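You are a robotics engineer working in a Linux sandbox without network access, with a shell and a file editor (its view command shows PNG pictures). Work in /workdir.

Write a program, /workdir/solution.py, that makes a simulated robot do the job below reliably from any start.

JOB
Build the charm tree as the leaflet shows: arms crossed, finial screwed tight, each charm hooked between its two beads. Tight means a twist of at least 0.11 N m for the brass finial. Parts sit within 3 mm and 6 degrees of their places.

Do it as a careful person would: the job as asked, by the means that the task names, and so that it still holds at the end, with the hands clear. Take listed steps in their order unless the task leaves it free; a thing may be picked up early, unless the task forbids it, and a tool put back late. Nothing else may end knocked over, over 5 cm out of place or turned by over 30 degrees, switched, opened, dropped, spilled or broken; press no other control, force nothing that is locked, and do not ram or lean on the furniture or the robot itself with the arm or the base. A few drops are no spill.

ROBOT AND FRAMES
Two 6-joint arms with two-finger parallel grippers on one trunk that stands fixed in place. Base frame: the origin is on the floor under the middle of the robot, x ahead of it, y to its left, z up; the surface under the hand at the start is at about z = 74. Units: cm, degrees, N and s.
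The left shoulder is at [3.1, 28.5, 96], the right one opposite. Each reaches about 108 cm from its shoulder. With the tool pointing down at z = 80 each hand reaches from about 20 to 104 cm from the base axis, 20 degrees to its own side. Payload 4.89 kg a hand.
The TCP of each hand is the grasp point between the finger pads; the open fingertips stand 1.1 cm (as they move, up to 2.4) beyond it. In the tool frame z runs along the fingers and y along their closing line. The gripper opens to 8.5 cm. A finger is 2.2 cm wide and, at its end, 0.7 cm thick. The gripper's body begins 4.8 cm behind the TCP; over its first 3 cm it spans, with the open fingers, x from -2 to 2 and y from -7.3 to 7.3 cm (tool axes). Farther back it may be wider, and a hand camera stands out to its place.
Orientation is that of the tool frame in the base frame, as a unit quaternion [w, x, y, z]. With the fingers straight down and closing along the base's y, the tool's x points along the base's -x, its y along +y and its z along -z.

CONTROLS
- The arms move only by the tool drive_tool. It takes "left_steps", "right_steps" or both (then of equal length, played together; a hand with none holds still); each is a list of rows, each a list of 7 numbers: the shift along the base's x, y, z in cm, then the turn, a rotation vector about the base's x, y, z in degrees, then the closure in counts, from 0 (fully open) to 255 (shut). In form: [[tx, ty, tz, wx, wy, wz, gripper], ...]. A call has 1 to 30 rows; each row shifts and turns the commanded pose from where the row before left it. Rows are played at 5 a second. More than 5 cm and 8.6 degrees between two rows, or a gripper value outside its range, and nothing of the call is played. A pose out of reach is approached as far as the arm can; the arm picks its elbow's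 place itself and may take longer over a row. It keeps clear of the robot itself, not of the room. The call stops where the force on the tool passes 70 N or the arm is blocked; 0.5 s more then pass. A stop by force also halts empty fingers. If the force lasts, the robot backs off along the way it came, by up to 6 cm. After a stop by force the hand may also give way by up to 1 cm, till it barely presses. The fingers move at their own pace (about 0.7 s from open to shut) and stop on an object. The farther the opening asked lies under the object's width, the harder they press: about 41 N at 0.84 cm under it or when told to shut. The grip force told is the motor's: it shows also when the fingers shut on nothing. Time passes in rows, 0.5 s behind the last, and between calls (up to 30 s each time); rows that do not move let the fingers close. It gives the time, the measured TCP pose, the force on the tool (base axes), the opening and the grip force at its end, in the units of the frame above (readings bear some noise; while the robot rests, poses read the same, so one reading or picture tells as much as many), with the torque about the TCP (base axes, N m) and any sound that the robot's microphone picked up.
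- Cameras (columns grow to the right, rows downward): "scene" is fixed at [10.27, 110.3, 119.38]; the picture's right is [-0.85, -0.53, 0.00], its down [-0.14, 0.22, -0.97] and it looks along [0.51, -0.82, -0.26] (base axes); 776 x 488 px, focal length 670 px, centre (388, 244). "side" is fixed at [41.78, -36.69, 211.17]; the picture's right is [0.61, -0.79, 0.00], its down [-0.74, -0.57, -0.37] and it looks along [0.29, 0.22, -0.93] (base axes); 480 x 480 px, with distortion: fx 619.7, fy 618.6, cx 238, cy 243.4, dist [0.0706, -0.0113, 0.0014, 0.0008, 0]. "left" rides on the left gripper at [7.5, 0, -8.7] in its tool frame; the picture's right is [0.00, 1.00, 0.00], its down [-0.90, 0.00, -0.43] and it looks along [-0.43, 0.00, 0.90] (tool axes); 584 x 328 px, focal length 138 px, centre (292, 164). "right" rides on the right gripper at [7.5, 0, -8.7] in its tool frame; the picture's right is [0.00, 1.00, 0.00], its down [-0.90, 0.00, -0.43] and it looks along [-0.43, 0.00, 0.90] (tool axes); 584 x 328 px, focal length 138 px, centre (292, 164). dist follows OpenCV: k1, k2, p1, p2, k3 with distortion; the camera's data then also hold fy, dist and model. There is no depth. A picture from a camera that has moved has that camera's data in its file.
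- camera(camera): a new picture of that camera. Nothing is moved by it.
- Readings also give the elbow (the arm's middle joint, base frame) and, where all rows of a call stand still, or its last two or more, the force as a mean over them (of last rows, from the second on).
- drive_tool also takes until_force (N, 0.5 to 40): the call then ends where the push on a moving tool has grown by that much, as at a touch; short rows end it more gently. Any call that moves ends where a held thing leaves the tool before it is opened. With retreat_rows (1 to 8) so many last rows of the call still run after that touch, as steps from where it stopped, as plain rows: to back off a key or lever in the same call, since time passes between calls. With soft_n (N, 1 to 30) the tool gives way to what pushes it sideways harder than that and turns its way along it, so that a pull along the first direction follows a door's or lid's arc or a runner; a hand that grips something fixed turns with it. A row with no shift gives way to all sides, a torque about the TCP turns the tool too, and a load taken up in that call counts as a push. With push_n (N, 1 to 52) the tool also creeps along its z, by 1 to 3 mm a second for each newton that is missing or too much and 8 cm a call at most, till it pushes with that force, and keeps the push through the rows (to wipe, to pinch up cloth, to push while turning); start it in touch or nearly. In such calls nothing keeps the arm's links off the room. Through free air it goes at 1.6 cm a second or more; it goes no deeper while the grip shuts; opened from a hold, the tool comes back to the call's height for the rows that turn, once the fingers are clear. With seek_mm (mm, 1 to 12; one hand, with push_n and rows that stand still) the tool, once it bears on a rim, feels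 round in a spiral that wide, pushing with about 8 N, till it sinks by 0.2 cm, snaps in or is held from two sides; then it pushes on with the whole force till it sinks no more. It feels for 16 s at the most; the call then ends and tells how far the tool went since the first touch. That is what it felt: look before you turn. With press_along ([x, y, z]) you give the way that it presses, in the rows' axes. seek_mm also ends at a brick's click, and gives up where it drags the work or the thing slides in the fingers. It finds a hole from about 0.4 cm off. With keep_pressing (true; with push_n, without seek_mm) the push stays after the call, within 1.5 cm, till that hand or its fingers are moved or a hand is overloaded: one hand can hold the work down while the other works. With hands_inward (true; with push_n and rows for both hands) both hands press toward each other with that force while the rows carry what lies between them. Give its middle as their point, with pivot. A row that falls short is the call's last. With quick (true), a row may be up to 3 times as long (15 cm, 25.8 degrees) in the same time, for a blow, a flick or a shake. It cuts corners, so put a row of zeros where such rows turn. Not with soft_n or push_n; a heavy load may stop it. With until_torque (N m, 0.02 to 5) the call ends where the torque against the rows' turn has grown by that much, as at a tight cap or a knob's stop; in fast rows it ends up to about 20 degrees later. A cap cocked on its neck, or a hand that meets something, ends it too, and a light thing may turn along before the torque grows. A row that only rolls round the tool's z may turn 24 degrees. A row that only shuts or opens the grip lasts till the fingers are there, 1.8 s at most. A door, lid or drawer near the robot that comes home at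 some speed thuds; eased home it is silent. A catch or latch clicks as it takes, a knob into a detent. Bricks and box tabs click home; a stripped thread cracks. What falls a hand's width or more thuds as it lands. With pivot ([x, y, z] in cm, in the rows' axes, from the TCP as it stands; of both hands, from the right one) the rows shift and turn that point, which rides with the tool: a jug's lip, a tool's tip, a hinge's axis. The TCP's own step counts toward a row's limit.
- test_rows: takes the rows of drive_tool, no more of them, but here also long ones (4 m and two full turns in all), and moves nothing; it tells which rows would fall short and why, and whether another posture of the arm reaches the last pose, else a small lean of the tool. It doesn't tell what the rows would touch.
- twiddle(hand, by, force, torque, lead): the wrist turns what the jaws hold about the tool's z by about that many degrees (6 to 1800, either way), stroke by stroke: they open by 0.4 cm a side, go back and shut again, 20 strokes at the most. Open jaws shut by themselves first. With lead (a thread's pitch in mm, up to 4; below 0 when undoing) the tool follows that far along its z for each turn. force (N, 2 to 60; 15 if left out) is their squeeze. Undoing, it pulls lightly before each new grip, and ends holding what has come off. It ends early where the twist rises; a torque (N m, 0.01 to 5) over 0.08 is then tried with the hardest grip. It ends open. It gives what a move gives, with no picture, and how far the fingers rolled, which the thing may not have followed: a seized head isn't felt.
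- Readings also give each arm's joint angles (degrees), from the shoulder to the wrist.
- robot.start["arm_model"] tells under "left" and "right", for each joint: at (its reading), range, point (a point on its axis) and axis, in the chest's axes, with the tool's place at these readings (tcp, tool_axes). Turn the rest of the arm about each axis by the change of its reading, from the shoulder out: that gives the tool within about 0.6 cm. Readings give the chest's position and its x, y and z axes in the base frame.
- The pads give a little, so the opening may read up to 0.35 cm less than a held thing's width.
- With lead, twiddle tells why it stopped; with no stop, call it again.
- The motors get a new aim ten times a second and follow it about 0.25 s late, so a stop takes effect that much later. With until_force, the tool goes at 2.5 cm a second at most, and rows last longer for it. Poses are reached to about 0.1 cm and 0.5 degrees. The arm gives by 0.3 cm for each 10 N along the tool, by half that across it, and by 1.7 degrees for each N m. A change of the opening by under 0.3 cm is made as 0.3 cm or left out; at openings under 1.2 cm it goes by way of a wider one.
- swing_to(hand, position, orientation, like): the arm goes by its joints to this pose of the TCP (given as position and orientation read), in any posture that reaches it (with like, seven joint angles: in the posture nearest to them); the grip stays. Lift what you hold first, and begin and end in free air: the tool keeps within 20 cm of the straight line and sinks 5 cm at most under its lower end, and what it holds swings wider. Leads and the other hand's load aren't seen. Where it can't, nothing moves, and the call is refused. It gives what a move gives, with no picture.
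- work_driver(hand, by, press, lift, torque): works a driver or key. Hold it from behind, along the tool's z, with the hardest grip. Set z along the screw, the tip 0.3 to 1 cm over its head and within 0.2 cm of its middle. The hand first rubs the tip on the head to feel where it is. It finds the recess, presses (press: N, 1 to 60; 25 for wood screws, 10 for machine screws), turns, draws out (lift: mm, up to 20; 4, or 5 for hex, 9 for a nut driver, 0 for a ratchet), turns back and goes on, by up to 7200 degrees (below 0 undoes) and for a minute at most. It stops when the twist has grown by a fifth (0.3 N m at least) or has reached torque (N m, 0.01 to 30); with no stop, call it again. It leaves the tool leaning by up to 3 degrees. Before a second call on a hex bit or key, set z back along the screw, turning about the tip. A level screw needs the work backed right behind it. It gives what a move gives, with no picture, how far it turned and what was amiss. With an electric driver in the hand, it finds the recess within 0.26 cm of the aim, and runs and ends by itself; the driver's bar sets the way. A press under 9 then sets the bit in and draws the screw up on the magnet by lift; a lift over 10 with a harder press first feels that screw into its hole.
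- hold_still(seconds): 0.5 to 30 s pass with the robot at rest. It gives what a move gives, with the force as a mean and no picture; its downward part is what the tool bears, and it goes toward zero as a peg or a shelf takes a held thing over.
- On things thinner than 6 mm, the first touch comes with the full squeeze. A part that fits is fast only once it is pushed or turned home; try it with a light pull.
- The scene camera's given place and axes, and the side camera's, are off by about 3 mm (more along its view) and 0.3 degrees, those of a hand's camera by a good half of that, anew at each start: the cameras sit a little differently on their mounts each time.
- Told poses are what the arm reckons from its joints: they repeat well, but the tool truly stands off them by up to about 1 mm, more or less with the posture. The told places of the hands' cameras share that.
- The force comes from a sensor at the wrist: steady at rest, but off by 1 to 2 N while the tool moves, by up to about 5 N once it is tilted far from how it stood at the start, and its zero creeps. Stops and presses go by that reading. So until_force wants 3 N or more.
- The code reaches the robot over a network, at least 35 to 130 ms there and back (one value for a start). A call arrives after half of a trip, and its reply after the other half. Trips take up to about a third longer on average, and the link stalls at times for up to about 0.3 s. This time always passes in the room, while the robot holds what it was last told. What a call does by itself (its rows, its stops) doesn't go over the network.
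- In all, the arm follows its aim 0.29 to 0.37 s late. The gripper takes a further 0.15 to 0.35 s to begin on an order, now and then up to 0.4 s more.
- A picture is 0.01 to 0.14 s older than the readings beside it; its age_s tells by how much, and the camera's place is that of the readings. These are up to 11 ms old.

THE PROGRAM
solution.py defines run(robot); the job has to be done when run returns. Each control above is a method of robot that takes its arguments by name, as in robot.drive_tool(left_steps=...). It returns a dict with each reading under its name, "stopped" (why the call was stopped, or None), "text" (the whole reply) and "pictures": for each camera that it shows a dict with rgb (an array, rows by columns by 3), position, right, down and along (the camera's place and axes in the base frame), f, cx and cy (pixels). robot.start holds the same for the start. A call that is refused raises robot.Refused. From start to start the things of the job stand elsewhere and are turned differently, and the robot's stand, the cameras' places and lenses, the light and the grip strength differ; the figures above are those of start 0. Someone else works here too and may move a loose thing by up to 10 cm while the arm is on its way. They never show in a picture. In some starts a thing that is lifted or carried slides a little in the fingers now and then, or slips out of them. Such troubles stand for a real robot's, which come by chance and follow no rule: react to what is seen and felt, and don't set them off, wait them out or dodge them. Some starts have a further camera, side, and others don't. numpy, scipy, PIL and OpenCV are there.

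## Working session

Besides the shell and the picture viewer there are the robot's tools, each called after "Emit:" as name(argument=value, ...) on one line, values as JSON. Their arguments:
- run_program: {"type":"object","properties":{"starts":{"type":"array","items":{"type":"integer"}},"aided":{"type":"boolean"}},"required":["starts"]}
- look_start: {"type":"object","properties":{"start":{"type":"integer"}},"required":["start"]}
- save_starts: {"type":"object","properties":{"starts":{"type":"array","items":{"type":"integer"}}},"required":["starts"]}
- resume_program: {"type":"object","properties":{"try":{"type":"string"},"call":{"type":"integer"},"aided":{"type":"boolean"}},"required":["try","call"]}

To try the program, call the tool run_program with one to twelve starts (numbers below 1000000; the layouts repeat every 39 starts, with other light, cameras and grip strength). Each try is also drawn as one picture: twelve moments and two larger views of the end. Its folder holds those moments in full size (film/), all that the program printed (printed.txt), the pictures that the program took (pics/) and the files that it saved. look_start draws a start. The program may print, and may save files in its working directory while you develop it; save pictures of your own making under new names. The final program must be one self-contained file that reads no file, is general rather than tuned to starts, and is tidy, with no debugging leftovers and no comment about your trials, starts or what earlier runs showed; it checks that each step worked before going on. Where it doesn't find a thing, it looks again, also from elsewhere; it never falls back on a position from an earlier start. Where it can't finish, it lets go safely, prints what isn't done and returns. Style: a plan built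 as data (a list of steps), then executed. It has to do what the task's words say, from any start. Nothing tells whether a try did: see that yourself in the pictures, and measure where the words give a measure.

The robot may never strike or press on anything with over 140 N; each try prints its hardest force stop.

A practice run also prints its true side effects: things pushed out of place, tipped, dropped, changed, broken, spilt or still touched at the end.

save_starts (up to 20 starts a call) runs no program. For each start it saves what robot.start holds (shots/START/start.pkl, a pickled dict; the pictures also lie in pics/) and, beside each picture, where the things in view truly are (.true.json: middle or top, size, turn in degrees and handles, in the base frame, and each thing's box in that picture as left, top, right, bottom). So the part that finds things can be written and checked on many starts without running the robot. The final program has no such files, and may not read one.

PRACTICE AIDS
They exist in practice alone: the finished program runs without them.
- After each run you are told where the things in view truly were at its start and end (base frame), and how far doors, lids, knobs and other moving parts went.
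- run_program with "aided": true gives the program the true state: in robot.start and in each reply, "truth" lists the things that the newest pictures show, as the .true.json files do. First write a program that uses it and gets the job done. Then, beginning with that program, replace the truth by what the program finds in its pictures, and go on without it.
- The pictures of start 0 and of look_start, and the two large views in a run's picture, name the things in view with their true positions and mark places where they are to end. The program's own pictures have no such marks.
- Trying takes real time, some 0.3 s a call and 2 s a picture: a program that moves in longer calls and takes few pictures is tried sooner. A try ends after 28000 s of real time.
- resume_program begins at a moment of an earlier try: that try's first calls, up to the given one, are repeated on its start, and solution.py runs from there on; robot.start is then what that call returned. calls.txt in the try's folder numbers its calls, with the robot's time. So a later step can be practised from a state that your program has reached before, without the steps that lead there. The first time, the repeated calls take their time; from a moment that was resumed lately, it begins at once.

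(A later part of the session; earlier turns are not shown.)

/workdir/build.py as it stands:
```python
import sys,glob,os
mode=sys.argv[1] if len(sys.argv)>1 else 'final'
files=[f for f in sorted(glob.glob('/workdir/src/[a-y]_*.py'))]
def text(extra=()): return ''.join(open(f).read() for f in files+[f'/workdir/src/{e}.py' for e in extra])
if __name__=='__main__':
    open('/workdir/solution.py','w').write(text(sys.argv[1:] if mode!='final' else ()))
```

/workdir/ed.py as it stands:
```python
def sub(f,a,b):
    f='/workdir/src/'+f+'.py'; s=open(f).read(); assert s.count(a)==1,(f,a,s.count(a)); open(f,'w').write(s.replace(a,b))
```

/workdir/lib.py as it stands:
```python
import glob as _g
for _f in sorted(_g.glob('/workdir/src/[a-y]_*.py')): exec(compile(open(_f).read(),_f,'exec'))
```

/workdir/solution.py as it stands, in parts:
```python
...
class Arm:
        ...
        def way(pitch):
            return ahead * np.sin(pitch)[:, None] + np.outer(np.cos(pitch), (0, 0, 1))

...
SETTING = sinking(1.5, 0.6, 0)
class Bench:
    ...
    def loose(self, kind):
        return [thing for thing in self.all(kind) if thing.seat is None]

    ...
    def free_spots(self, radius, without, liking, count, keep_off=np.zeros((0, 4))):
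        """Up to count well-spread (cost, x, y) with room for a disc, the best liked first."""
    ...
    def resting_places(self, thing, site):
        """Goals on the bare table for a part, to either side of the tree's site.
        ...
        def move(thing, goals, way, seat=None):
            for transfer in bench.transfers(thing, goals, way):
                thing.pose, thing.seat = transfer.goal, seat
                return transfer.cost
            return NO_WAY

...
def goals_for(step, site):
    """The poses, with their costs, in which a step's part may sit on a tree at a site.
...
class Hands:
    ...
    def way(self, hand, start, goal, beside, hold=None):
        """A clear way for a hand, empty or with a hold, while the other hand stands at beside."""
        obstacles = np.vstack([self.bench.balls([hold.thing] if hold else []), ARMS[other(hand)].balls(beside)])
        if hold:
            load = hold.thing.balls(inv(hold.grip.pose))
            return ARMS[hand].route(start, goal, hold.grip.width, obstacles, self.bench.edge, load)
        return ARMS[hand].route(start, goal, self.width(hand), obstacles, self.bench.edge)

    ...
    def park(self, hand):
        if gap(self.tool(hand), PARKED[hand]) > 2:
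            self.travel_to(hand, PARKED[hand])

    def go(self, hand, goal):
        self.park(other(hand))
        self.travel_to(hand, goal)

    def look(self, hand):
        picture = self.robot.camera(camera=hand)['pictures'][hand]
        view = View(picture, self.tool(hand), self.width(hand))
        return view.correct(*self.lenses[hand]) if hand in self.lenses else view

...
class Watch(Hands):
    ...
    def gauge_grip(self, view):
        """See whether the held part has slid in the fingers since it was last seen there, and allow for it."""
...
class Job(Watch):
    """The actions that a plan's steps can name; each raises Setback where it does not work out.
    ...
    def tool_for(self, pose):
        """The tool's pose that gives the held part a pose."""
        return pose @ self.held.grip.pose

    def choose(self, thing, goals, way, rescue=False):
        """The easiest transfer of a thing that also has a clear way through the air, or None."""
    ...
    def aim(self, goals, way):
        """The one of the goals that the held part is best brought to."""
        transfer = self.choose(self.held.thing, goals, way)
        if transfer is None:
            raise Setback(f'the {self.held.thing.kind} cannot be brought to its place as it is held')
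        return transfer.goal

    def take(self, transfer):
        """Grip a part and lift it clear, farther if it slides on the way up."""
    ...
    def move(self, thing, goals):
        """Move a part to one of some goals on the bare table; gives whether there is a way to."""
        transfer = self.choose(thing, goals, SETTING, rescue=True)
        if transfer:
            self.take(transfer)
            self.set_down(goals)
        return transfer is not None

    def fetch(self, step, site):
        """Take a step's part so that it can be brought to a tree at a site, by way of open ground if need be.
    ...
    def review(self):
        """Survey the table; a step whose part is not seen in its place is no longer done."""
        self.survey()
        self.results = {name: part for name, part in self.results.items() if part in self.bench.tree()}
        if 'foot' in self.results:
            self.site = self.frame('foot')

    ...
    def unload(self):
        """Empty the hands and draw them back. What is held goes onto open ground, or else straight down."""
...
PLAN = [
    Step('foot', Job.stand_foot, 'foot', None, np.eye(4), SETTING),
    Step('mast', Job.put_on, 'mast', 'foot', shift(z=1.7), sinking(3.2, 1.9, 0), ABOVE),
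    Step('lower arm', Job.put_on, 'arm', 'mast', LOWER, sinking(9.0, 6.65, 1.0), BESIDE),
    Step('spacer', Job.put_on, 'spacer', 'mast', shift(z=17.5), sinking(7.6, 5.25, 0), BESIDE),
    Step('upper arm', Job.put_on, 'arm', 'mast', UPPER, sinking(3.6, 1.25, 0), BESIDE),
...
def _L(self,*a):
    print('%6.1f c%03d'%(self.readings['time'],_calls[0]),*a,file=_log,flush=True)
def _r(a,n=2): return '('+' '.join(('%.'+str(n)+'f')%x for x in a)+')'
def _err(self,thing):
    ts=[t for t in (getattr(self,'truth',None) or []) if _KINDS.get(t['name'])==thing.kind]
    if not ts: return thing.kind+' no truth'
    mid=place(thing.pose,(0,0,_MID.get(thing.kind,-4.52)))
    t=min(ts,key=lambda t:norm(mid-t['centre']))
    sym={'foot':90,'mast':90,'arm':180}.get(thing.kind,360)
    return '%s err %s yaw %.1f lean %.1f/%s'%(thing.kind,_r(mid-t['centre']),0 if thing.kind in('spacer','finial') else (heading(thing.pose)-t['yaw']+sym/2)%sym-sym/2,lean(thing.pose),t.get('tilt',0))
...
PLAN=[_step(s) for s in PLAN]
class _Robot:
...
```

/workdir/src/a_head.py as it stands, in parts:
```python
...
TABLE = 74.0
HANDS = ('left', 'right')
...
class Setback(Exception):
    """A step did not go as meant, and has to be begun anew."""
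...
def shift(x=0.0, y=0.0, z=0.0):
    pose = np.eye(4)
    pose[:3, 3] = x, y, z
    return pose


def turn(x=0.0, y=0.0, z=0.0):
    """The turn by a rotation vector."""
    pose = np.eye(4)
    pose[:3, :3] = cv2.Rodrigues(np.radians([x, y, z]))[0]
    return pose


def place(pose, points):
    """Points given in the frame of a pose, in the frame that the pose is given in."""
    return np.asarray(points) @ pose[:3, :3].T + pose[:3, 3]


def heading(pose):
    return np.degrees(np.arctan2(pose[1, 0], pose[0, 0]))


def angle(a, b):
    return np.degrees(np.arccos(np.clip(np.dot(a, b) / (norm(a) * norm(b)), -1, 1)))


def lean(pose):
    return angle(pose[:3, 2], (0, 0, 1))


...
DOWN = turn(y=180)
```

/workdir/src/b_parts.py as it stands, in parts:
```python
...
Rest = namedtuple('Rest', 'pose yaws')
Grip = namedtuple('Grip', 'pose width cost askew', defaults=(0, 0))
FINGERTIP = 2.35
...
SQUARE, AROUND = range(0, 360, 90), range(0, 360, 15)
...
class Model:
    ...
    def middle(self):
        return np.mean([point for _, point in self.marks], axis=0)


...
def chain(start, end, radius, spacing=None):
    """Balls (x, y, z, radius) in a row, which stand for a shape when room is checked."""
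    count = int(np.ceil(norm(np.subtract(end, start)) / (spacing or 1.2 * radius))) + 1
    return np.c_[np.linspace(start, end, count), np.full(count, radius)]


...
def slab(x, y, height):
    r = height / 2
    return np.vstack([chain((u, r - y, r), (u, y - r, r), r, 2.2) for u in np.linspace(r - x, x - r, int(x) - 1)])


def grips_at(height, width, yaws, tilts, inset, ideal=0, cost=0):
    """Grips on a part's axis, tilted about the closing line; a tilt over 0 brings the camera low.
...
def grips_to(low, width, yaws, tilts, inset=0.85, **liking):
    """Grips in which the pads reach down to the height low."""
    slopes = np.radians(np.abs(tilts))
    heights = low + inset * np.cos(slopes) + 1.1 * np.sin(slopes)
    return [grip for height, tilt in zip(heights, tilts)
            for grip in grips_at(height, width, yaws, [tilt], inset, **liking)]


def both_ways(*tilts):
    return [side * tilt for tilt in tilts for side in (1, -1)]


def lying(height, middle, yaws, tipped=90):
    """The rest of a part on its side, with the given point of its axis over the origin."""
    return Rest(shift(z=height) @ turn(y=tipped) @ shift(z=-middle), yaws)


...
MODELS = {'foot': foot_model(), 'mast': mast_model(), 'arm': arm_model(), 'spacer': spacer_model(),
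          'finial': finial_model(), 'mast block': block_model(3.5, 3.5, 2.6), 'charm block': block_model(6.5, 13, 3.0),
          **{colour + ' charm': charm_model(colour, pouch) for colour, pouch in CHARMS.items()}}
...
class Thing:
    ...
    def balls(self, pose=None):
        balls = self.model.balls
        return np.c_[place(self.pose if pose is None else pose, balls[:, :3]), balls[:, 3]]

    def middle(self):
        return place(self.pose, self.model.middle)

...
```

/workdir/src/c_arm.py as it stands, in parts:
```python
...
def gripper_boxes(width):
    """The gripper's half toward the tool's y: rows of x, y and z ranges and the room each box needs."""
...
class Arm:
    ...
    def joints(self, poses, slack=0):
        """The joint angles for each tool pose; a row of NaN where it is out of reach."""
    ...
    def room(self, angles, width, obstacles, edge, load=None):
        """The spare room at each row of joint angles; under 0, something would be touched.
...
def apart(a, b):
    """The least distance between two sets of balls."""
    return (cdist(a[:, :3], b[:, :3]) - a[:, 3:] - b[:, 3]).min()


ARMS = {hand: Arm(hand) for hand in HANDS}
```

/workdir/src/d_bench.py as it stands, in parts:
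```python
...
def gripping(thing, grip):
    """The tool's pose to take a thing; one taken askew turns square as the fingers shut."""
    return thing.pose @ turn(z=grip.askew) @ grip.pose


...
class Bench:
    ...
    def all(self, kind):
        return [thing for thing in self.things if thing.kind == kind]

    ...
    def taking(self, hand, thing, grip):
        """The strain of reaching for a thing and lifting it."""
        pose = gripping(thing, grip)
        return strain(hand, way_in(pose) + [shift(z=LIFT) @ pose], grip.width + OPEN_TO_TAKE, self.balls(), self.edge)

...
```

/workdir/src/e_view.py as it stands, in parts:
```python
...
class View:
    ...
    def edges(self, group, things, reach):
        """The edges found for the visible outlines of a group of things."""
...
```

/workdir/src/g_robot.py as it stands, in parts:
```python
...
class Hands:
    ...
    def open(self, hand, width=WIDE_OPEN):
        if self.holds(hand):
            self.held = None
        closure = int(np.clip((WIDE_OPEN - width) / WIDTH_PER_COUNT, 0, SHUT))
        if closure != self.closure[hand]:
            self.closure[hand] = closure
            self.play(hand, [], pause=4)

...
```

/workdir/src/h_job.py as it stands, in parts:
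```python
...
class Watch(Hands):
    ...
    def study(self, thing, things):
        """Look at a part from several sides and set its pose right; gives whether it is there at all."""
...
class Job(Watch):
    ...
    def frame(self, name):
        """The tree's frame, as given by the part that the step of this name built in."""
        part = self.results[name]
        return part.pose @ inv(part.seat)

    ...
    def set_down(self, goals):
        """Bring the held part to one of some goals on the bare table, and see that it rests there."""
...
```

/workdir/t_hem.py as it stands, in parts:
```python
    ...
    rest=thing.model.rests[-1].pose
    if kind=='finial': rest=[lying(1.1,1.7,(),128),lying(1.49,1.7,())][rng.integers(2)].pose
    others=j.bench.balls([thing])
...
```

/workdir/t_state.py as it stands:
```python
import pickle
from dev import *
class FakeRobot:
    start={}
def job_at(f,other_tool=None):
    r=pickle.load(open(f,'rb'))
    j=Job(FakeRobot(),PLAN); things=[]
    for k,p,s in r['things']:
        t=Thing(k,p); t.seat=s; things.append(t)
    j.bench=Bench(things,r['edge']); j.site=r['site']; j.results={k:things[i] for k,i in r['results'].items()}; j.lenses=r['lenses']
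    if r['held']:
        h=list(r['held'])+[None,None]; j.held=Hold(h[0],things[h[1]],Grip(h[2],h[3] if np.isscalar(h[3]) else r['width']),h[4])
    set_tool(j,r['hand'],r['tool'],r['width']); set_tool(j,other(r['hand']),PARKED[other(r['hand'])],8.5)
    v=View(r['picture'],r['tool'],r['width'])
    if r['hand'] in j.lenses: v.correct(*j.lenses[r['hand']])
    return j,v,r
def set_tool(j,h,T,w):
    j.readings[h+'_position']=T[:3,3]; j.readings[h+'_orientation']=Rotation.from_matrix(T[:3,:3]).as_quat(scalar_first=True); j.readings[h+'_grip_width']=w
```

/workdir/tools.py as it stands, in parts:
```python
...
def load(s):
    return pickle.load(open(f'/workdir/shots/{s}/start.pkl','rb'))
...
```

```bash
cd /workdir && cat > t_tmp.py <<'E'
from t_state import *
np.set_printoptions(precision=2,suppress=True,linewidth=200)
for n in (110,120,130):
    j,v,r=job_at('runs/028_start5/v%03d.pkl'%n)
    blk=j.bench.all('mast block')[0]; t=[t for t in r['truth'] if t['name']=='mast block']
    print(n,'believed',blk.pose[:3,3],'%.1f'%(heading(blk.pose)%90),'true',[(x['centre'],x['yaw']%90) for x in t],'width',r['width'])
    pose=r['tool']@shift(z=6); ang=ARMS[r['hand']].joints([pose])
    g=np.arange(-3.5,3.51,.1); pts=np.array([(x,y,z,0) for x in g for y in g for z in np.arange(0,2.61,.2) if max(abs(x),abs(y))>3.45 or z>2.55])
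    for name,P in (('believed',blk.pose),)+tuple(('true',shift(*x['centre'][:2],74)@turn(z=x['yaw'])) for x in t):
        loc=place(inv(pose)@P,pts[:,:3]); loc[:,1]=abs(loc[:,1]); b=gripper_boxes(r['width']); lo,hi=b[:,0:6:2],b[:,1:6:2]
        d=np.maximum(lo-loc[:,None],loc[:,None]-hi).max(2).min(0)
        print('  ',name,'exact, per box',d)
    print('   by balls',ARMS[r['hand']].room(ang,r['width'],blk.balls(),0))
E
python3 t_tmp.py
```

```text
110 believed [86.47 10.8  74.  ] 67.2 true [([86.5, 11.0, 75.3], 68.0)] width 5.12
   believed exact, per box [-0.37  0.27  1.25  4.57  6.02  7.72  7.72  9.72]
   true exact, per box [-0.37  0.26  1.3   4.63  6.08  7.78  7.78  9.78]
   by balls [0.48]
120 believed [86.47 10.8  74.  ] 67.2 true [([86.8, 11.1, 75.3], 67.0)] width 4.93
   believed exact, per box [-0.37 -0.26  0.18  3.54  4.99  6.69  6.69  8.69]
   true exact, per box [-0.37 -0.16  0.47  3.83  5.28  6.98  6.98  8.98]
   by balls [0.03]
130 believed [86.47 10.8  74.  ] 67.2 true [([87.0, 11.2, 75.3], 67.0)] width 5.04
   believed exact, per box [-0.36 -0.28  0.17  3.51  4.96  6.66  6.66  8.66]
   true exact, per box [-0.36 -0.09  0.59  3.93  5.38  7.08  7.08  9.08]
   by balls [0.05]
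```

```bash
cd /workdir && python3 - <<'E'
from ed import sub
sub('b_parts','''def slab(x, y, height):
    r = height / 2
    return np.vstack([chain((u, r - y, r), (u, y - r, r), r, 2.2) for u in np.linspace(r - x, x - r, int(x) - 1)])
''','''def slab(x, y, height):
    """Balls that fill a block, and small ones along its upper and upright edges."""
    r = height / 2
    chains = [chain((u, r - y, r), (u, y - r, r), r, 2.2) for u in np.linspace(r - x, x - r, int(x) - 1)]
    corners = np.multiply([(1, 1, 1), (1, -1, 1), (-1, -1, 1), (-1, 1, 1)], np.subtract((x, y, height), 0.4))
    for k, corner in enumerate(corners):
        chains += [chain(corner, end, 0.55, 1.1)[1:] for end in (corners[k - 1], (*corner[:2], 0.6))]
    return np.vstack(chains)
''')
sub('b_parts','((1.49, 90), (1.1, 128))','((1.5, 85), (1.1, 128))')
sub('h_job','''            self.set_down(goals)
        return transfer is not None
''','''            self.set_down(goals)
            if lean(thing.pose) > 30 and not self.study(thing, self.bench.things):
                raise Setback(f'the {thing.kind} is not where it was laid')
        return transfer is not None
''')
E
python3 t_tmp.py | grep balls; python3 - <<'E'
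from lib import *
for k in MODELS: print(k,len(MODELS[k].balls),len(MODELS[k].grips),len(MODELS[k].rescues))
m=MODELS['finial']; pts=np.vstack([s.points for s in m.solids])
for r in m.rests: print(lean(r.pose),place(r.pose,pts)[:,2].min(), place(r.pose,m.middle))
print(sorted({(round(angle(g.pose[:3,1],(0,0,1))),round(g.width,2)) for g in m.rescues}))
E
sed -i 's/lying(1.49,1.7,())/lying(1.5,1.7,(),85)/' t_hem.py
export OMP_NUM_THREADS=1 OPENBLAS_NUM_THREADS=1; for s in 1 2; do timeout 560 python3 t_hem.py $s finial hem 25 > /tmp/hem_new_$s.txt 2>&1 & done;  wait; for k in hem; do echo $k; cat /tmp/${k}_new_*.txt | cut -d' ' -f1-3 | awk '{print $1,$2}' | sort | uniq -c; done; grep -h BAD /tmp/hem_new_* | head -60
```

```text
   by balls [-0.55]
   by balls [-0.55]
   by balls [-0.55]
foot 48 20 0
mast 22 124 256
arm 32 10 274
spacer 3 208 48
finial 2 208 356
mast block 38 0 0
charm block 138 0 0
yellow charm 7 26 0
red charm 7 26 0
green charm 7 26 0
blue charm 7 26 0
0.0 0.0 [-2.22044605e-17 -2.22044605e-17  1.10000000e+00]
85.0 -0.0702394701982072 [-5.97716819e-01 -2.22044605e-17  1.44770655e+00]
128.0 -0.0918774944583296 [-4.72806452e-01 -2.22044605e-17  1.46939689e+00]
[(5, np.float64(3.49)), (16, np.float64(3.58)), (30, np.float64(3.51)), (38, np.float64(3.39)), (40, np.float64(3.33)), (45, np.float64(3.22)), (47, np.float64(3.19)), (56, np.float64(3.18)), (60, np.float64(3.17)), (67, np.float64(3.16)), (75, np.float64(3.13)), (78, np.float64(3.09)), (90, 2.95), (90, np.float64(2.98)), (102, np.float64(3.09)), (105, np.float64(3.13)), (113, np.float64(3.16)), (120, np.float64(3.17)), (124, np.float64(3.18)), (133, np.float64(3.19)), (135, np.float64(3.22)), (140, np.float64(3.33)), (142, np.float64(3.39)), (150, np.float64(3.51)), (164, np.float64(3.58)), (175, np.float64(3.49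))]
hem
      8 BAD None
      3 OK 0
     39 OK 1
BAD None 019_start190/v054.pkl finial [74.4 15.2 75.4] lean 85 axis 10 room 0.1 foot from tree 8.5  depth 0 reach 528 bare 240 takes 0 goals 384 3s
BAD None 019_start169/v042.pkl finial [80.8 -0.7 75.4] lean 85 axis -80 room 0.1 foot from tree 8.7  depth 0 reach 465 bare 228 takes 0 goals 384 3s
BAD None 021_start196/v051.pkl finial [80.7 -4.2 75.4] lean 85 axis -12 room 0.1 foot from tree 8.5  depth 0 reach 500 bare 214 takes 0 goals 384 3s
BAD None 019_start161/v042.pkl finial [75.5  4.3 75.5] lean 128 axis 71 room 0.1 foot from tree 8.7  depth 0 reach 420 bare 251 takes 0 goals 384 3s
BAD None 021_start204/v042.pkl finial [98.1 27.6 75.5] lean 128 axis 38 room 0.0 mast block from tree 21.0  depth 0 reach 91 bare 59 takes 0 goals 384 1s
BAD None 021_start217/v042.pkl finial [80.8  2.6 75.4] lean 85 axis 147 room 0.1 foot from tree 8.7  depth 0 reach 473 bare 214 takes 0 goals 384 4s
BAD None 021_start204/v042.pkl finial [98.3 27.6 75.5] lean 128 axis 104 room 0.1 mast block from tree 21.2  depth 0 reach 164 bare 60 takes 0 goals 384 2s
BAD None 021_start215/v050.pkl finial [91.3 10.4 75.4] lean 85 axis 140 room 0.0 mast block from tree 27.7  depth 0 reach 291 bare 114 takes 0 goals 384 2s
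```

```bash
cd /workdir && cat > t_hem2.py <<'E'
# quick: share of fallen poses that have any feasible take, for variants of the rescue grips
from t_state import *
import glob,time,sys
np.set_printoptions(precision=1,suppress=True,linewidth=200)
seed,mode,N=int(sys.argv[1]),sys.argv[2],int(sys.argv[3]); kind='finial'
rng=np.random.default_rng(seed)
dirs=sorted(glob.glob('runs/021_start*[0-9]')+glob.glob('runs/019_start*[0-9]')); states=[]
for d in dirs:
    for f in sorted(glob.glob(d+'/v[0-9]*.pkl')):
        r=pickle.load(open(f,'rb'))
        if r['tag'].startswith('build_in') and r['held'] and kind in r['things'][r['held'][1]][0]:
            states.append(f); break
M=MODELS['finial']; outline=np.vstack([s.points for s in M.solids])
def variant(rest,tilts,rolls,inset=0.7,h=1.4):
    out=[]; pivot=shift(z=FINGERTIP-inset)
    for grip,roll in product(grips_at(h,0,AROUND,tilts,inset,20,7),rolls):
        pose=inv(rest.pose)@shift(x=-0.3)@grip.pose@pivot@turn(x=roll)@inv(pivot)
        across=place(inv(pose),outline)[:,1]
        out.append(Grip(pose@shift(y=(across.min()+across.max())/2),np.ptp(across),grip.cost))
    return out
V={'fine':([0]+both_ways(10,20,30,40,48,55,62),(0,)),'roll':([0]+both_ways(20,40,55),(10,-10)),'shallow':([0]+both_ways(20,40,55),(0,),0.4),'shallowroll':([0]+both_ways(20,40,55),(15,-15),0.4)}
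def can(j,thing,G):
    for h in HANDS:
        ok=~np.isnan(ARMS[h].joints([gripping(thing,g) for g in G])[:,0])
        for k in rng2.permutation(np.flatnonzero(ok)):
            if j.bench.taking(h,thing,G[k])<np.inf: return True
    return False
rng2=np.random.default_rng(0); tally=Counter()
for n in range(N):
    f=states[rng.integers(len(states))]
    j,v,r=job_at(f); thing=j.held.thing; j.held=None; site=j.frame('foot')
    src=next(t for t in job_at(f[:-7]+'%03d.pkl'%(int(f[-7:-4])-1))[0].bench.things if t.kind==thing.kind and t.seat is None).pose[:2,3]
    rest=M.rests[1+rng.integers(2)]; others=j.bench.balls([thing])
    while 1:
        p=src+(site[:2,3]-src)*rng.random()+rng.normal(0,6,2)
        thing.pose=shift(*p,TABLE)@turn(z=rng.uniform(0,360))@rest.pose
        if not(apart(thing.balls(),others)>.3 and thing.balls()[:,0].min()>j.bench.edge): continue
        if mode=='free': break
        d=np.cross(thing.pose[:3,2],(0,0,1)); d/=norm(d)*rng.choice((-1,1))
        for k in range(150):
            thing.pose=shift(*(0.1*d))@thing.pose
            if apart(thing.balls(),others)<0.05: break
        else: continue
        if thing.balls()[:,0].min()>j.bench.edge: break
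    tally['all']+=1
    if can(j,thing,[*M.grips,*M.rescues]): tally['now']+=1; continue
    near=min((t for t in j.bench.things if t is not thing),key=lambda t:apart(t.balls(),thing.balls()))
    got=[k for k,a in V.items() if can(j,thing,variant(rest,*a))]; tally.update(got); tally['any']+=bool(got)
    print(thing.middle(),'rel tree',thing.middle()[:2]-site[:2,3],'lean %.0f'%lean(thing.pose),near.kind,'%.1f'%apart(thing.balls(),others),got,flush=True)
print(mode,tally)
E
export OMP_NUM_THREADS=1 OPENBLAS_NUM_THREADS=1; timeout 560 python3 t_hem2.py 1 hem 120 > /tmp/a.txt 2>&1 & timeout 560 python3 t_hem2.py 2 free 200 > /tmp/b.txt 2>&1 ; wait; cat /tmp/a.txt /tmp/b.txt
```

```text
[74.4 15.4 75.5] rel tree [5.9 6.3] lean 128 foot 0.0 ['fine']
[98.4  9.6 75.4] rel tree [25.4 14.1] lean 85 mast block 0.0 ['roll', 'shallowroll']
[90.8 17.5 75.5] rel tree [6.8 5.5] lean 128 foot 0.0 ['fine', 'roll', 'shallow', 'shallowroll']
[98.  11.9 75.5] rel tree [25.  16.4] lean 128 mast block 0.0 ['roll', 'shallowroll']
[80.9 -4.3 75.5] rel tree [8.  3.2] lean 128 foot 0.0 ['shallow', 'shallowroll']
[100.2  18.9  75.4] rel tree [27.8 17.4] lean 85 mast block 0.0 ['roll', 'shallowroll']
[80.7  4.3 75.4] rel tree [8.2 2.8] lean 85 foot 0.0 ['shallowroll']
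[81.3  5.2 75.4] rel tree [ 8.2 -2.4] lean 85 foot 0.0 ['shallowroll']
[80.6 -8.2 75.4] rel tree [ 7.7 -3.7] lean 85 foot 0.0 []
[75.8 -3.5 75.5] rel tree [ 7.9 -3.6] lean 128 foot 0.0 ['fine', 'roll', 'shallowroll']
[76.5 10.3 75.5] rel tree [8.4 1.3] lean 128 foot 0.0 ['shallow']
[77.   2.7 75.5] rel tree [-0.8  8.6] lean 128 foot -0.0 ['fine', 'shallow']
[91.8 32.1 75.4] rel tree [18.8 24.5] lean 85 mast block -0.0 ['shallowroll']
[97.3 19.9 75.4] rel tree [29.4 24.5] lean 85 mast block 0.0 ['roll', 'shallow', 'shallowroll']
[74.9 14.9 75.4] rel tree [6.4 5.8] lean 85 foot 0.0 []
[75.2 -4.4 75.4] rel tree [ 7.4 -4.4] lean 85 foot 0.0 []
[103.7   6.4  75.4] rel tree [30.8 13.9] lean 85 mast block -0.0 []
[97.2 33.1 75.4] rel tree [13.2 21.1] lean 85 mast block -0.0 ['shallowroll']
[73.5 11.1 75.5] rel tree [5.6 6.6] lean 128 foot 0.0 ['fine', 'shallow']
[99.4 23.8 75.4] rel tree [27.  23.7] lean 85 mast block 0.0 ['shallowroll']
[80.7  4.4 75.5] rel tree [ 8.3 -1.7] lean 128 foot 0.0 []
[81.2  2.4 75.5] rel tree [8.4 2.6] lean 128 foot 0.0 ['shallowroll']
[76.6  5.4 75.5] rel tree [8.6 0.8] lean 128 foot -0.0 []
[81.   2.5 75.5] rel tree [8.1 2.7] lean 128 foot -0.0 ['shallowroll']
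[98.7 25.2 75.4] rel tree [26.3 25.1] lean 85 mast block -0.0 ['fine', 'roll', 'shallowroll']
[91.4 16.3 75.5] rel tree [7.4 4.3] lean 128 foot 0.0 ['roll', 'shallowroll']
[93.1 27.5 75.5] rel tree [20.6 27.4] lean 128 mast block 0.0 ['shallow', 'shallowroll']
hem Counter({'all': 120, 'now': 93, 'any': 21, 'shallowroll': 17, 'roll': 8, 'shallow': 7, 'fine': 6})
[106.1  21.7  75.4] rel tree [38.1 17. ] lean 85 mast block 0.3 []
[71.1 -4.2 75.5] rel tree [ 3.2 -8.6] lean 128 foot 0.7 ['roll']
[84.5 -4.3 75.4] rel tree [9.  1.7] lean 85 foot 0.6 ['roll', 'shallowroll']
free Counter({'all': 200, 'now': 197, 'any': 2, 'roll': 2, 'shallowroll': 1})
```

```bash
cd /workdir && export OMP_NUM_THREADS=1 OPENBLAS_NUM_THREADS=1; (timeout 270 python3 t_hem.py 1 spacer hem 40 > /tmp/sp_hem.txt 2>&1; timeout 270 python3 t_hem.py 1 spacer free 40 > /tmp/sp_free.txt 2>&1) & timeout 550 python3 t_hem.py 2 charm free 60 > /tmp/ch_free.txt 2>&1 ; wait; for k in sp_hem sp_free ch_free; do echo $k; awk '{print $1,$2}' /tmp/$k.txt | sort | uniq -c; grep BAD /tmp/$k.txt; done
```

```text
sp_hem
     11 BAD None
      4 OK 0
     25 OK 1
BAD None 019_start190/v030.pkl spacer [76.4 13.6 75.2] lean 90 axis 10 room 0.1 foot from tree 9.2  depth 0 reach 42 bare 29 takes 0 goals 192 1s
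BAD None 021_start213/v030.pkl spacer [93.8 23.4 75.2] lean 90 axis -75 room 0.0 mast block from tree 27.6  depth 0 reach 28 bare 10 takes 0 goals 192 1s
BAD None 019_start168/v030.pkl spacer [90.4 14.6 75.2] lean 90 axis 72 room 0.1 mast block from tree 24.8  depth 0 reach 44 bare 10 takes 0 goals 192 1s
BAD None 021_start215/v038.pkl spacer [86.2 14.5 75.2] lean 90 axis -136 room 0.0 mast block from tree 26.3  depth 0 reach 191 bare 22 takes 0 goals 192 2s
BAD None 021_start196/v039.pkl spacer [102.   14.6  75.2] lean 90 axis -27 room 0.1 mast block from tree 36.4  aside finial depth 1 reach 0 bare 0 takes 0 goals 192 3s
BAD None 019_start162/v030.pkl spacer [92.4 21.2 75.2] lean 90 axis -20 room 0.1 mast block from tree 27.4  depth 0 reach 14 bare 12 takes 0 goals 192 1s
BAD None 019_start168/v030.pkl spacer [90.6 13.3 75.2] lean 90 axis 57 room 0.0 mast block from tree 24.5  depth 0 reach 32 bare 10 takes 0 goals 192 1s
BAD None 019_start170/v032.pkl spacer [79.8 13.6 75.2] lean 90 axis -105 room 0.1 foot from tree 9.2  depth 0 reach 170 bare 25 takes 0 goals 192 1s
BAD None 021_start212/v030.pkl spacer [95.5 23.4 75.2] lean 90 axis 131 room 0.0 mast block from tree 36.2  depth 0 reach 117 bare 16 takes 0 goals 192 1s
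BAD None 019_start162/v030.pkl spacer [77.  10.9 75.2] lean 90 axis -10 room 0.1 foot from tree 9.2  depth 0 reach 41 bare 27 takes 0 goals 192 1s
BAD None 021_start205/v030.pkl spacer [98.7  5.4 75.2] lean 90 axis -112 room 0.1 mast block from tree 23.8  depth 0 reach 42 bare 4 takes 0 goals 192 1s
sp_free
      1 BAD None
     27 OK 0
     12 OK 1
BAD None 019_start162/v030.pkl spacer [94.8  8.  75.2] lean 90 axis -99 room 6.8 charm block from tree 26.9  depth 0 reach 52 bare 7 takes 0 goals 192 1s
ch_free
      9 BAD None
      2 OK 0
     39 OK 1
     10 OK 2
BAD None 021_start213/v050.pkl first yellow charm [81.   1.7 75.9] lean 90 axis -24 room 1.6 charm block from tree 17.7  aside yellow charm depth 1 reach 299 bare 218 takes 0 goals 183 3s
BAD None 021_start204/v080.pkl second green charm [90.4  4.1 75.9] lean 90 axis -1 room 0.7 foot from tree 10.2  depth 0 reach 204 bare 131 takes 0 goals 174 1s
BAD None 019_start170/v052.pkl first yellow charm [80.2 -1.8 75.9] lean 90 axis -24 room 0.9 foot from tree 11.7  aside yellow charm depth 1 reach 317 bare 242 takes 0 goals 177 4s
BAD None 021_start218/v088.pkl first green charm [82.7 -1.2 75.9] lean 90 axis 28 room 2.8 red charm from tree 12.8  depth 0 reach 294 bare 213 takes 0 goals 180 2s
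BAD None 021_start211/v086.pkl first blue charm [82.  -1.5 75.9] lean 90 axis -63 room 0.7 foot from tree 9.6  depth 0 reach 338 bare 251 takes 0 goals 180 2s
BAD None 019_start170/v082.pkl second green charm [80.9 -1.9 75.9] lean 90 axis -11 room 1.9 foot from tree 12.2  depth 0 reach 283 bare 214 takes 0 goals 174 2s
BAD None 021_start204/v068.pkl second red charm [ 95.2 -17.5  75.9] lean 90 axis 83 room 0.9 charm block from tree 31.6  aside blue charm depth 1 reach 108 bare 85 takes 0 goals 177 2s
BAD None 021_start196/v089.pkl second green charm [ 81.8 -18.4  75.9] lean 90 axis 163 room 2.0 foot from tree 14.1  depth 0 reach 290 bare 189 takes 0 goals 174 2s
BAD None 021_start218/v106.pkl second blue charm [80.3  0.1 75.9] lean 90 axis 51 room 0.9 foot from tree 9.8  depth 0 reach 334 bare 249 takes 0 goals 180 2s
```

```bash
cd /workdir && python3 - <<'E'
from ed import sub
sub('b_parts','''def foot_model():
''','''def from_any_side(solids, rests):
    """Grips that close level on the outline of a small part lying in one of some rests; square ones cost least."""
    outline, grips = np.vstack([solid.points for solid in solids]), []
    for rest, grip in product(rests, grips_to(0.3, 0, AROUND, [0] + both_ways(20, 38, 52), ideal=20, cost=6)):
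        pose = inv(rest.pose) @ grip.pose
        across = place(inv(pose), outline)[:, 1]
        grips.append(Grip(pose @ shift(y=(across.min() + across.max()) / 2), np.ptp(across),
                          grip.cost + 4 * abs(grip.pose[0, 1] * grip.pose[1, 1])))
    return grips


def foot_model():
''')
sub('b_parts','''    rescues = [Grip(shift(z=2) @ turn(x=90) @ grip.pose, grip.width, 6)
               for grip in grips_at(0, 4.0, (0, 180), range(-180, 180, 15), 0.3)]
    return Model(solids, chain((0, 0, 1.1), (0, 0, 2.9), 1.2), marks,
                 [Rest(np.eye(4), (0,)), lying(1.2, 2, range(0, 180, 15))], AROUND, grips, rescues,
                 [np.eye(4)], shift(z=4) @ DOWN, 2.5)
''','''    fallen = [lying(1.2, 2, range(0, 180, 15))]
    return Model(solids, chain((0, 0, 1.1), (0, 0, 2.9), 1.2), marks, [Rest(np.eye(4), (0,)), *fallen], AROUND,
                 grips, from_any_side(solids, fallen), [np.eye(4)], shift(z=4) @ DOWN, 2.5)
''')
sub('b_parts','''    rescues = grips_at(1.1, 2.95, (0, 180), both_ways(115, 130, 145, 160, 175), 0.7, 130, 5)
    fallen = [lying(height, 1.7, range(0, 360, 30), tipped) for height, tipped in ((1.5, 85), (1.1, 128))]
    outline = np.vstack([solid.points for solid in solids])
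    for rest, grip in product(fallen, grips_at(1.4, 0, AROUND, [0] + both_ways(20, 40, 55), 0.7, 20, 7)):
        pose = inv(rest.pose) @ shift(x=-0.3) @ grip.pose
        across = place(inv(pose), outline)[:, 1]
        rescues.append(Grip(pose @ shift(y=(across.min() + across.max()) / 2), np.ptp(across), grip.cost))
''','''    fallen = [lying(height, 1.35, range(0, 360, 30), tipped) for height, tipped in ((1.48, 85), (1.32, 128))]
    rescues = grips_at(1.1, 2.95, (0, 180), both_ways(115, 130, 145, 160, 175), 0.7, 130, 5)
    rescues += from_any_side(solids, fallen)
''')
E
python3 - <<'E'
from lib import *
m=MODELS['finial']; pts=np.vstack([s.points for s in m.solids])
for r in m.rests: print(lean(r.pose),place(r.pose,pts)[:,2].min(), place(r.pose,m.middle))
E
export OMP_NUM_THREADS=1 OPENBLAS_NUM_THREADS=1; (timeout 280 python3 t_hem.py 1 spacer hem 40 > /tmp/sp_hem.txt 2>&1; timeout 270 python3 t_hem.py 1 spacer free 40 > /tmp/sp_free.txt 2>&1) & timeout 550 python3 t_hem.py 1 finial hem 50 > /tmp/fi_hem.txt 2>&1 ; wait; for k in sp_hem sp_free fi_hem; do echo $k; awk '{print $1,$2}' /tmp/$k.txt | sort | uniq -c; grep BAD /tmp/$k.txt; done
```

```text
0.0 0.0 [-2.22044605e-17 -2.22044605e-17  1.10000000e+00]
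85.0 -0.05973496023652691 [-2.49048675e-01 -2.22044605e-17  1.45821106e+00]
128.0 -0.0873590108223099 [-1.97002688e-01 -2.22044605e-17  1.47391537e+00]
sp_hem
      5 BAD None
      4 OK 0
     31 OK 1
BAD None 019_start190/v030.pkl spacer [76.4 13.6 75.2] lean 90 axis 10 room 0.1 foot from tree 9.2  depth 0 reach 230 bare 189 takes 0 goals 192 2s
BAD None 019_start170/v032.pkl spacer [81.5  5.3 75.2] lean 90 axis 102 room 0.1 foot from tree 8.8  depth 0 reach 299 bare 181 takes 0 goals 192 2s
BAD None 019_start161/v030.pkl spacer [73.8  6.1 75.2] lean 90 axis 144 room 0.1 foot from tree 8.5  depth 0 reach 391 bare 218 takes 0 goals 192 3s
BAD None 019_start170/v032.pkl spacer [79.8 13.6 75.2] lean 90 axis -105 room 0.1 foot from tree 9.2  depth 0 reach 338 bare 167 takes 0 goals 192 2s
BAD None 021_start205/v030.pkl spacer [98.7  5.4 75.2] lean 90 axis -112 room 0.1 mast block from tree 23.8  depth 0 reach 83 bare 34 takes 0 goals 192 1s
sp_free
     27 OK 0
     13 OK 1
fi_hem
      7 BAD None
      4 OK 0
     39 OK 1
BAD None 019_start190/v054.pkl finial [74.4 15.2 75.5] lean 85 axis 10 room 0.1 foot from tree 8.5  depth 0 reach 543 bare 245 takes 0 goals 384 3s
BAD None 021_start196/v051.pkl finial [80.7 -4.2 75.5] lean 85 axis -12 room 0.1 foot from tree 8.5  depth 0 reach 516 bare 221 takes 0 goals 384 3s
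BAD None 019_start161/v042.pkl finial [75.5  4.3 75.5] lean 128 axis 71 room 0.1 foot from tree 8.7  depth 0 reach 425 bare 254 takes 0 goals 384 3s
BAD None 021_start204/v042.pkl finial [98.1 27.6 75.5] lean 128 axis 38 room 0.0 mast block from tree 21.0  depth 0 reach 89 bare 58 takes 0 goals 384 1s
BAD None 021_start217/v042.pkl finial [80.8  2.6 75.5] lean 85 axis 147 room 0.1 foot from tree 8.7  depth 0 reach 481 bare 219 takes 0 goals 384 4s
BAD None 019_start163/v042.pkl finial [75.  15.3 75.5] lean 128 axis 145 room 0.0 foot from tree 8.6  depth 0 reach 516 bare 232 takes 0 goals 384 3s
BAD None 021_start218/v056.pkl finial [81.  -5.8 75.5] lean 85 axis 176 room 0.0 charm block from tree 14.7  aside green charm aside yellow charm depth 2 reach 492 bare 206 takes 0 goals 384 10s
```

```bash
cd /workdir && cat > src/z_hem.py <<'E'


# dev only: lay the finial or spacer against a bulky thing, then let the normal recovery fetch it
def run(robot):
    robot = _Robot(robot)
    job = Job(robot, PLAN); job.review()

    def retry(what, action):
        for _ in range(4):
            try:
                return action()
            except Setback as e:
                _L(job, '!! SETBACK', what, e); print(what, e)
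                job.unload(); job.review()
        raise SystemExit

    def lay(k, kind, rest):
        part = job.bench.loose(kind)[0]
        for stage in ([1, 2] if rest == 2 else [1]):
            pose = part.model.rests[stage].pose
            if abs(lean(part.pose) - lean(pose)) > 20 and not (stage == 1 and lean(part.pose) > 110):
                spots = job.bench.free_spots(5, [part], lambda x, y: abs(x - 70) + 0.2 * abs(abs(y) - 22), 4)
                job.move(part, [(shift(x, y, TABLE) @ turn(z=yaw) @ pose, c) for c, x, y in spots for yaw in range(0, 360, 30)])
        bulky = job.bench.all(['mast block', 'foot', 'mast block', 'foot', 'charm block'][(k + int(job.bench.edge)) % 5])[0]
        attitude = shift(*-part.middle()[:2], 0) @ part.pose
        for attempt in range(12):
            goals = []
            for _ in range(6):
                yaw = rng.uniform(0, 360) if bulky.kind == 'foot' else heading(bulky.pose) + 90 * rng.integers(4)
                out, along = turn(z=yaw)[:3, 0], turn(z=yaw)[:3, 1] * rng.uniform(-2, 2) * (bulky.kind != 'foot')
                spin = turn(z=yaw + 90 + 180 * rng.integers(2) + rng.uniform(-25, 25) - heading(attitude @ turn(y=-90)))
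                for far in np.arange(18, 0, -0.05):
                    goal = shift(*(far * out + along + (*bulky.pose[:2, 3], 0))) @ spin @ attitude
                    if apart(part.balls(goal), bulky.balls()) < 0.5:
                        break
                if part.balls(goal)[:, 0].min() > job.bench.edge + 3:
                    goals.append((goal, rng.uniform(0, 3)))
            transfer = job.choose(part, goals, SETTING, rescue=True)
            if transfer:
                job.take(transfer); job.set_down(goals)
                _L(job, '== LAID', k, kind, bulky.kind, _r(part.middle(), 1), 'lean %.0f' % lean(part.pose))
                return
        _L(job, '== NOT LAID', k, kind, bulky.kind)

    def recover(step):
        job.undone = lambda: [step]
        job.fetch(step, job.site)
        part = job.held.thing
        goal = job.aim(goals_for(step, job.site), step.way)
        job.go(job.held.hand, job.tool_for(goal @ step.way[0]))
        job.gauge_grip(job.look(job.held.hand))
        _L(job, '== FETCHED', _err(job, part)); print('fetched', _err(job, part))
        job.set_down(job.bench.resting_places(part, job.site))

    with suppress(SystemExit):
        retry('foot', lambda: PLAN[0].action(job, PLAN[0]))
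        rng = np.random.default_rng(int(abs(job.site[1, 3]) * 100 + job.bench.edge))
        for k, (kind, rest) in enumerate([('finial', 2), ('spacer', 1), ('finial', 1), ('spacer', 1)]):
            retry('lay', lambda: lay(k, kind, rest))
            job.handled = job.bench.loose(kind)[0]; job.unload(); job.review()
            retry('recover', lambda: recover(next(s for s in PLAN if s.name == kind)))
    for hand in HANDS: job.park(hand)
E
python3 build.py z_rec z_hem && python3 -c "import ast;ast.parse(open('solution.py').read())"
```

```text
(no output)
```

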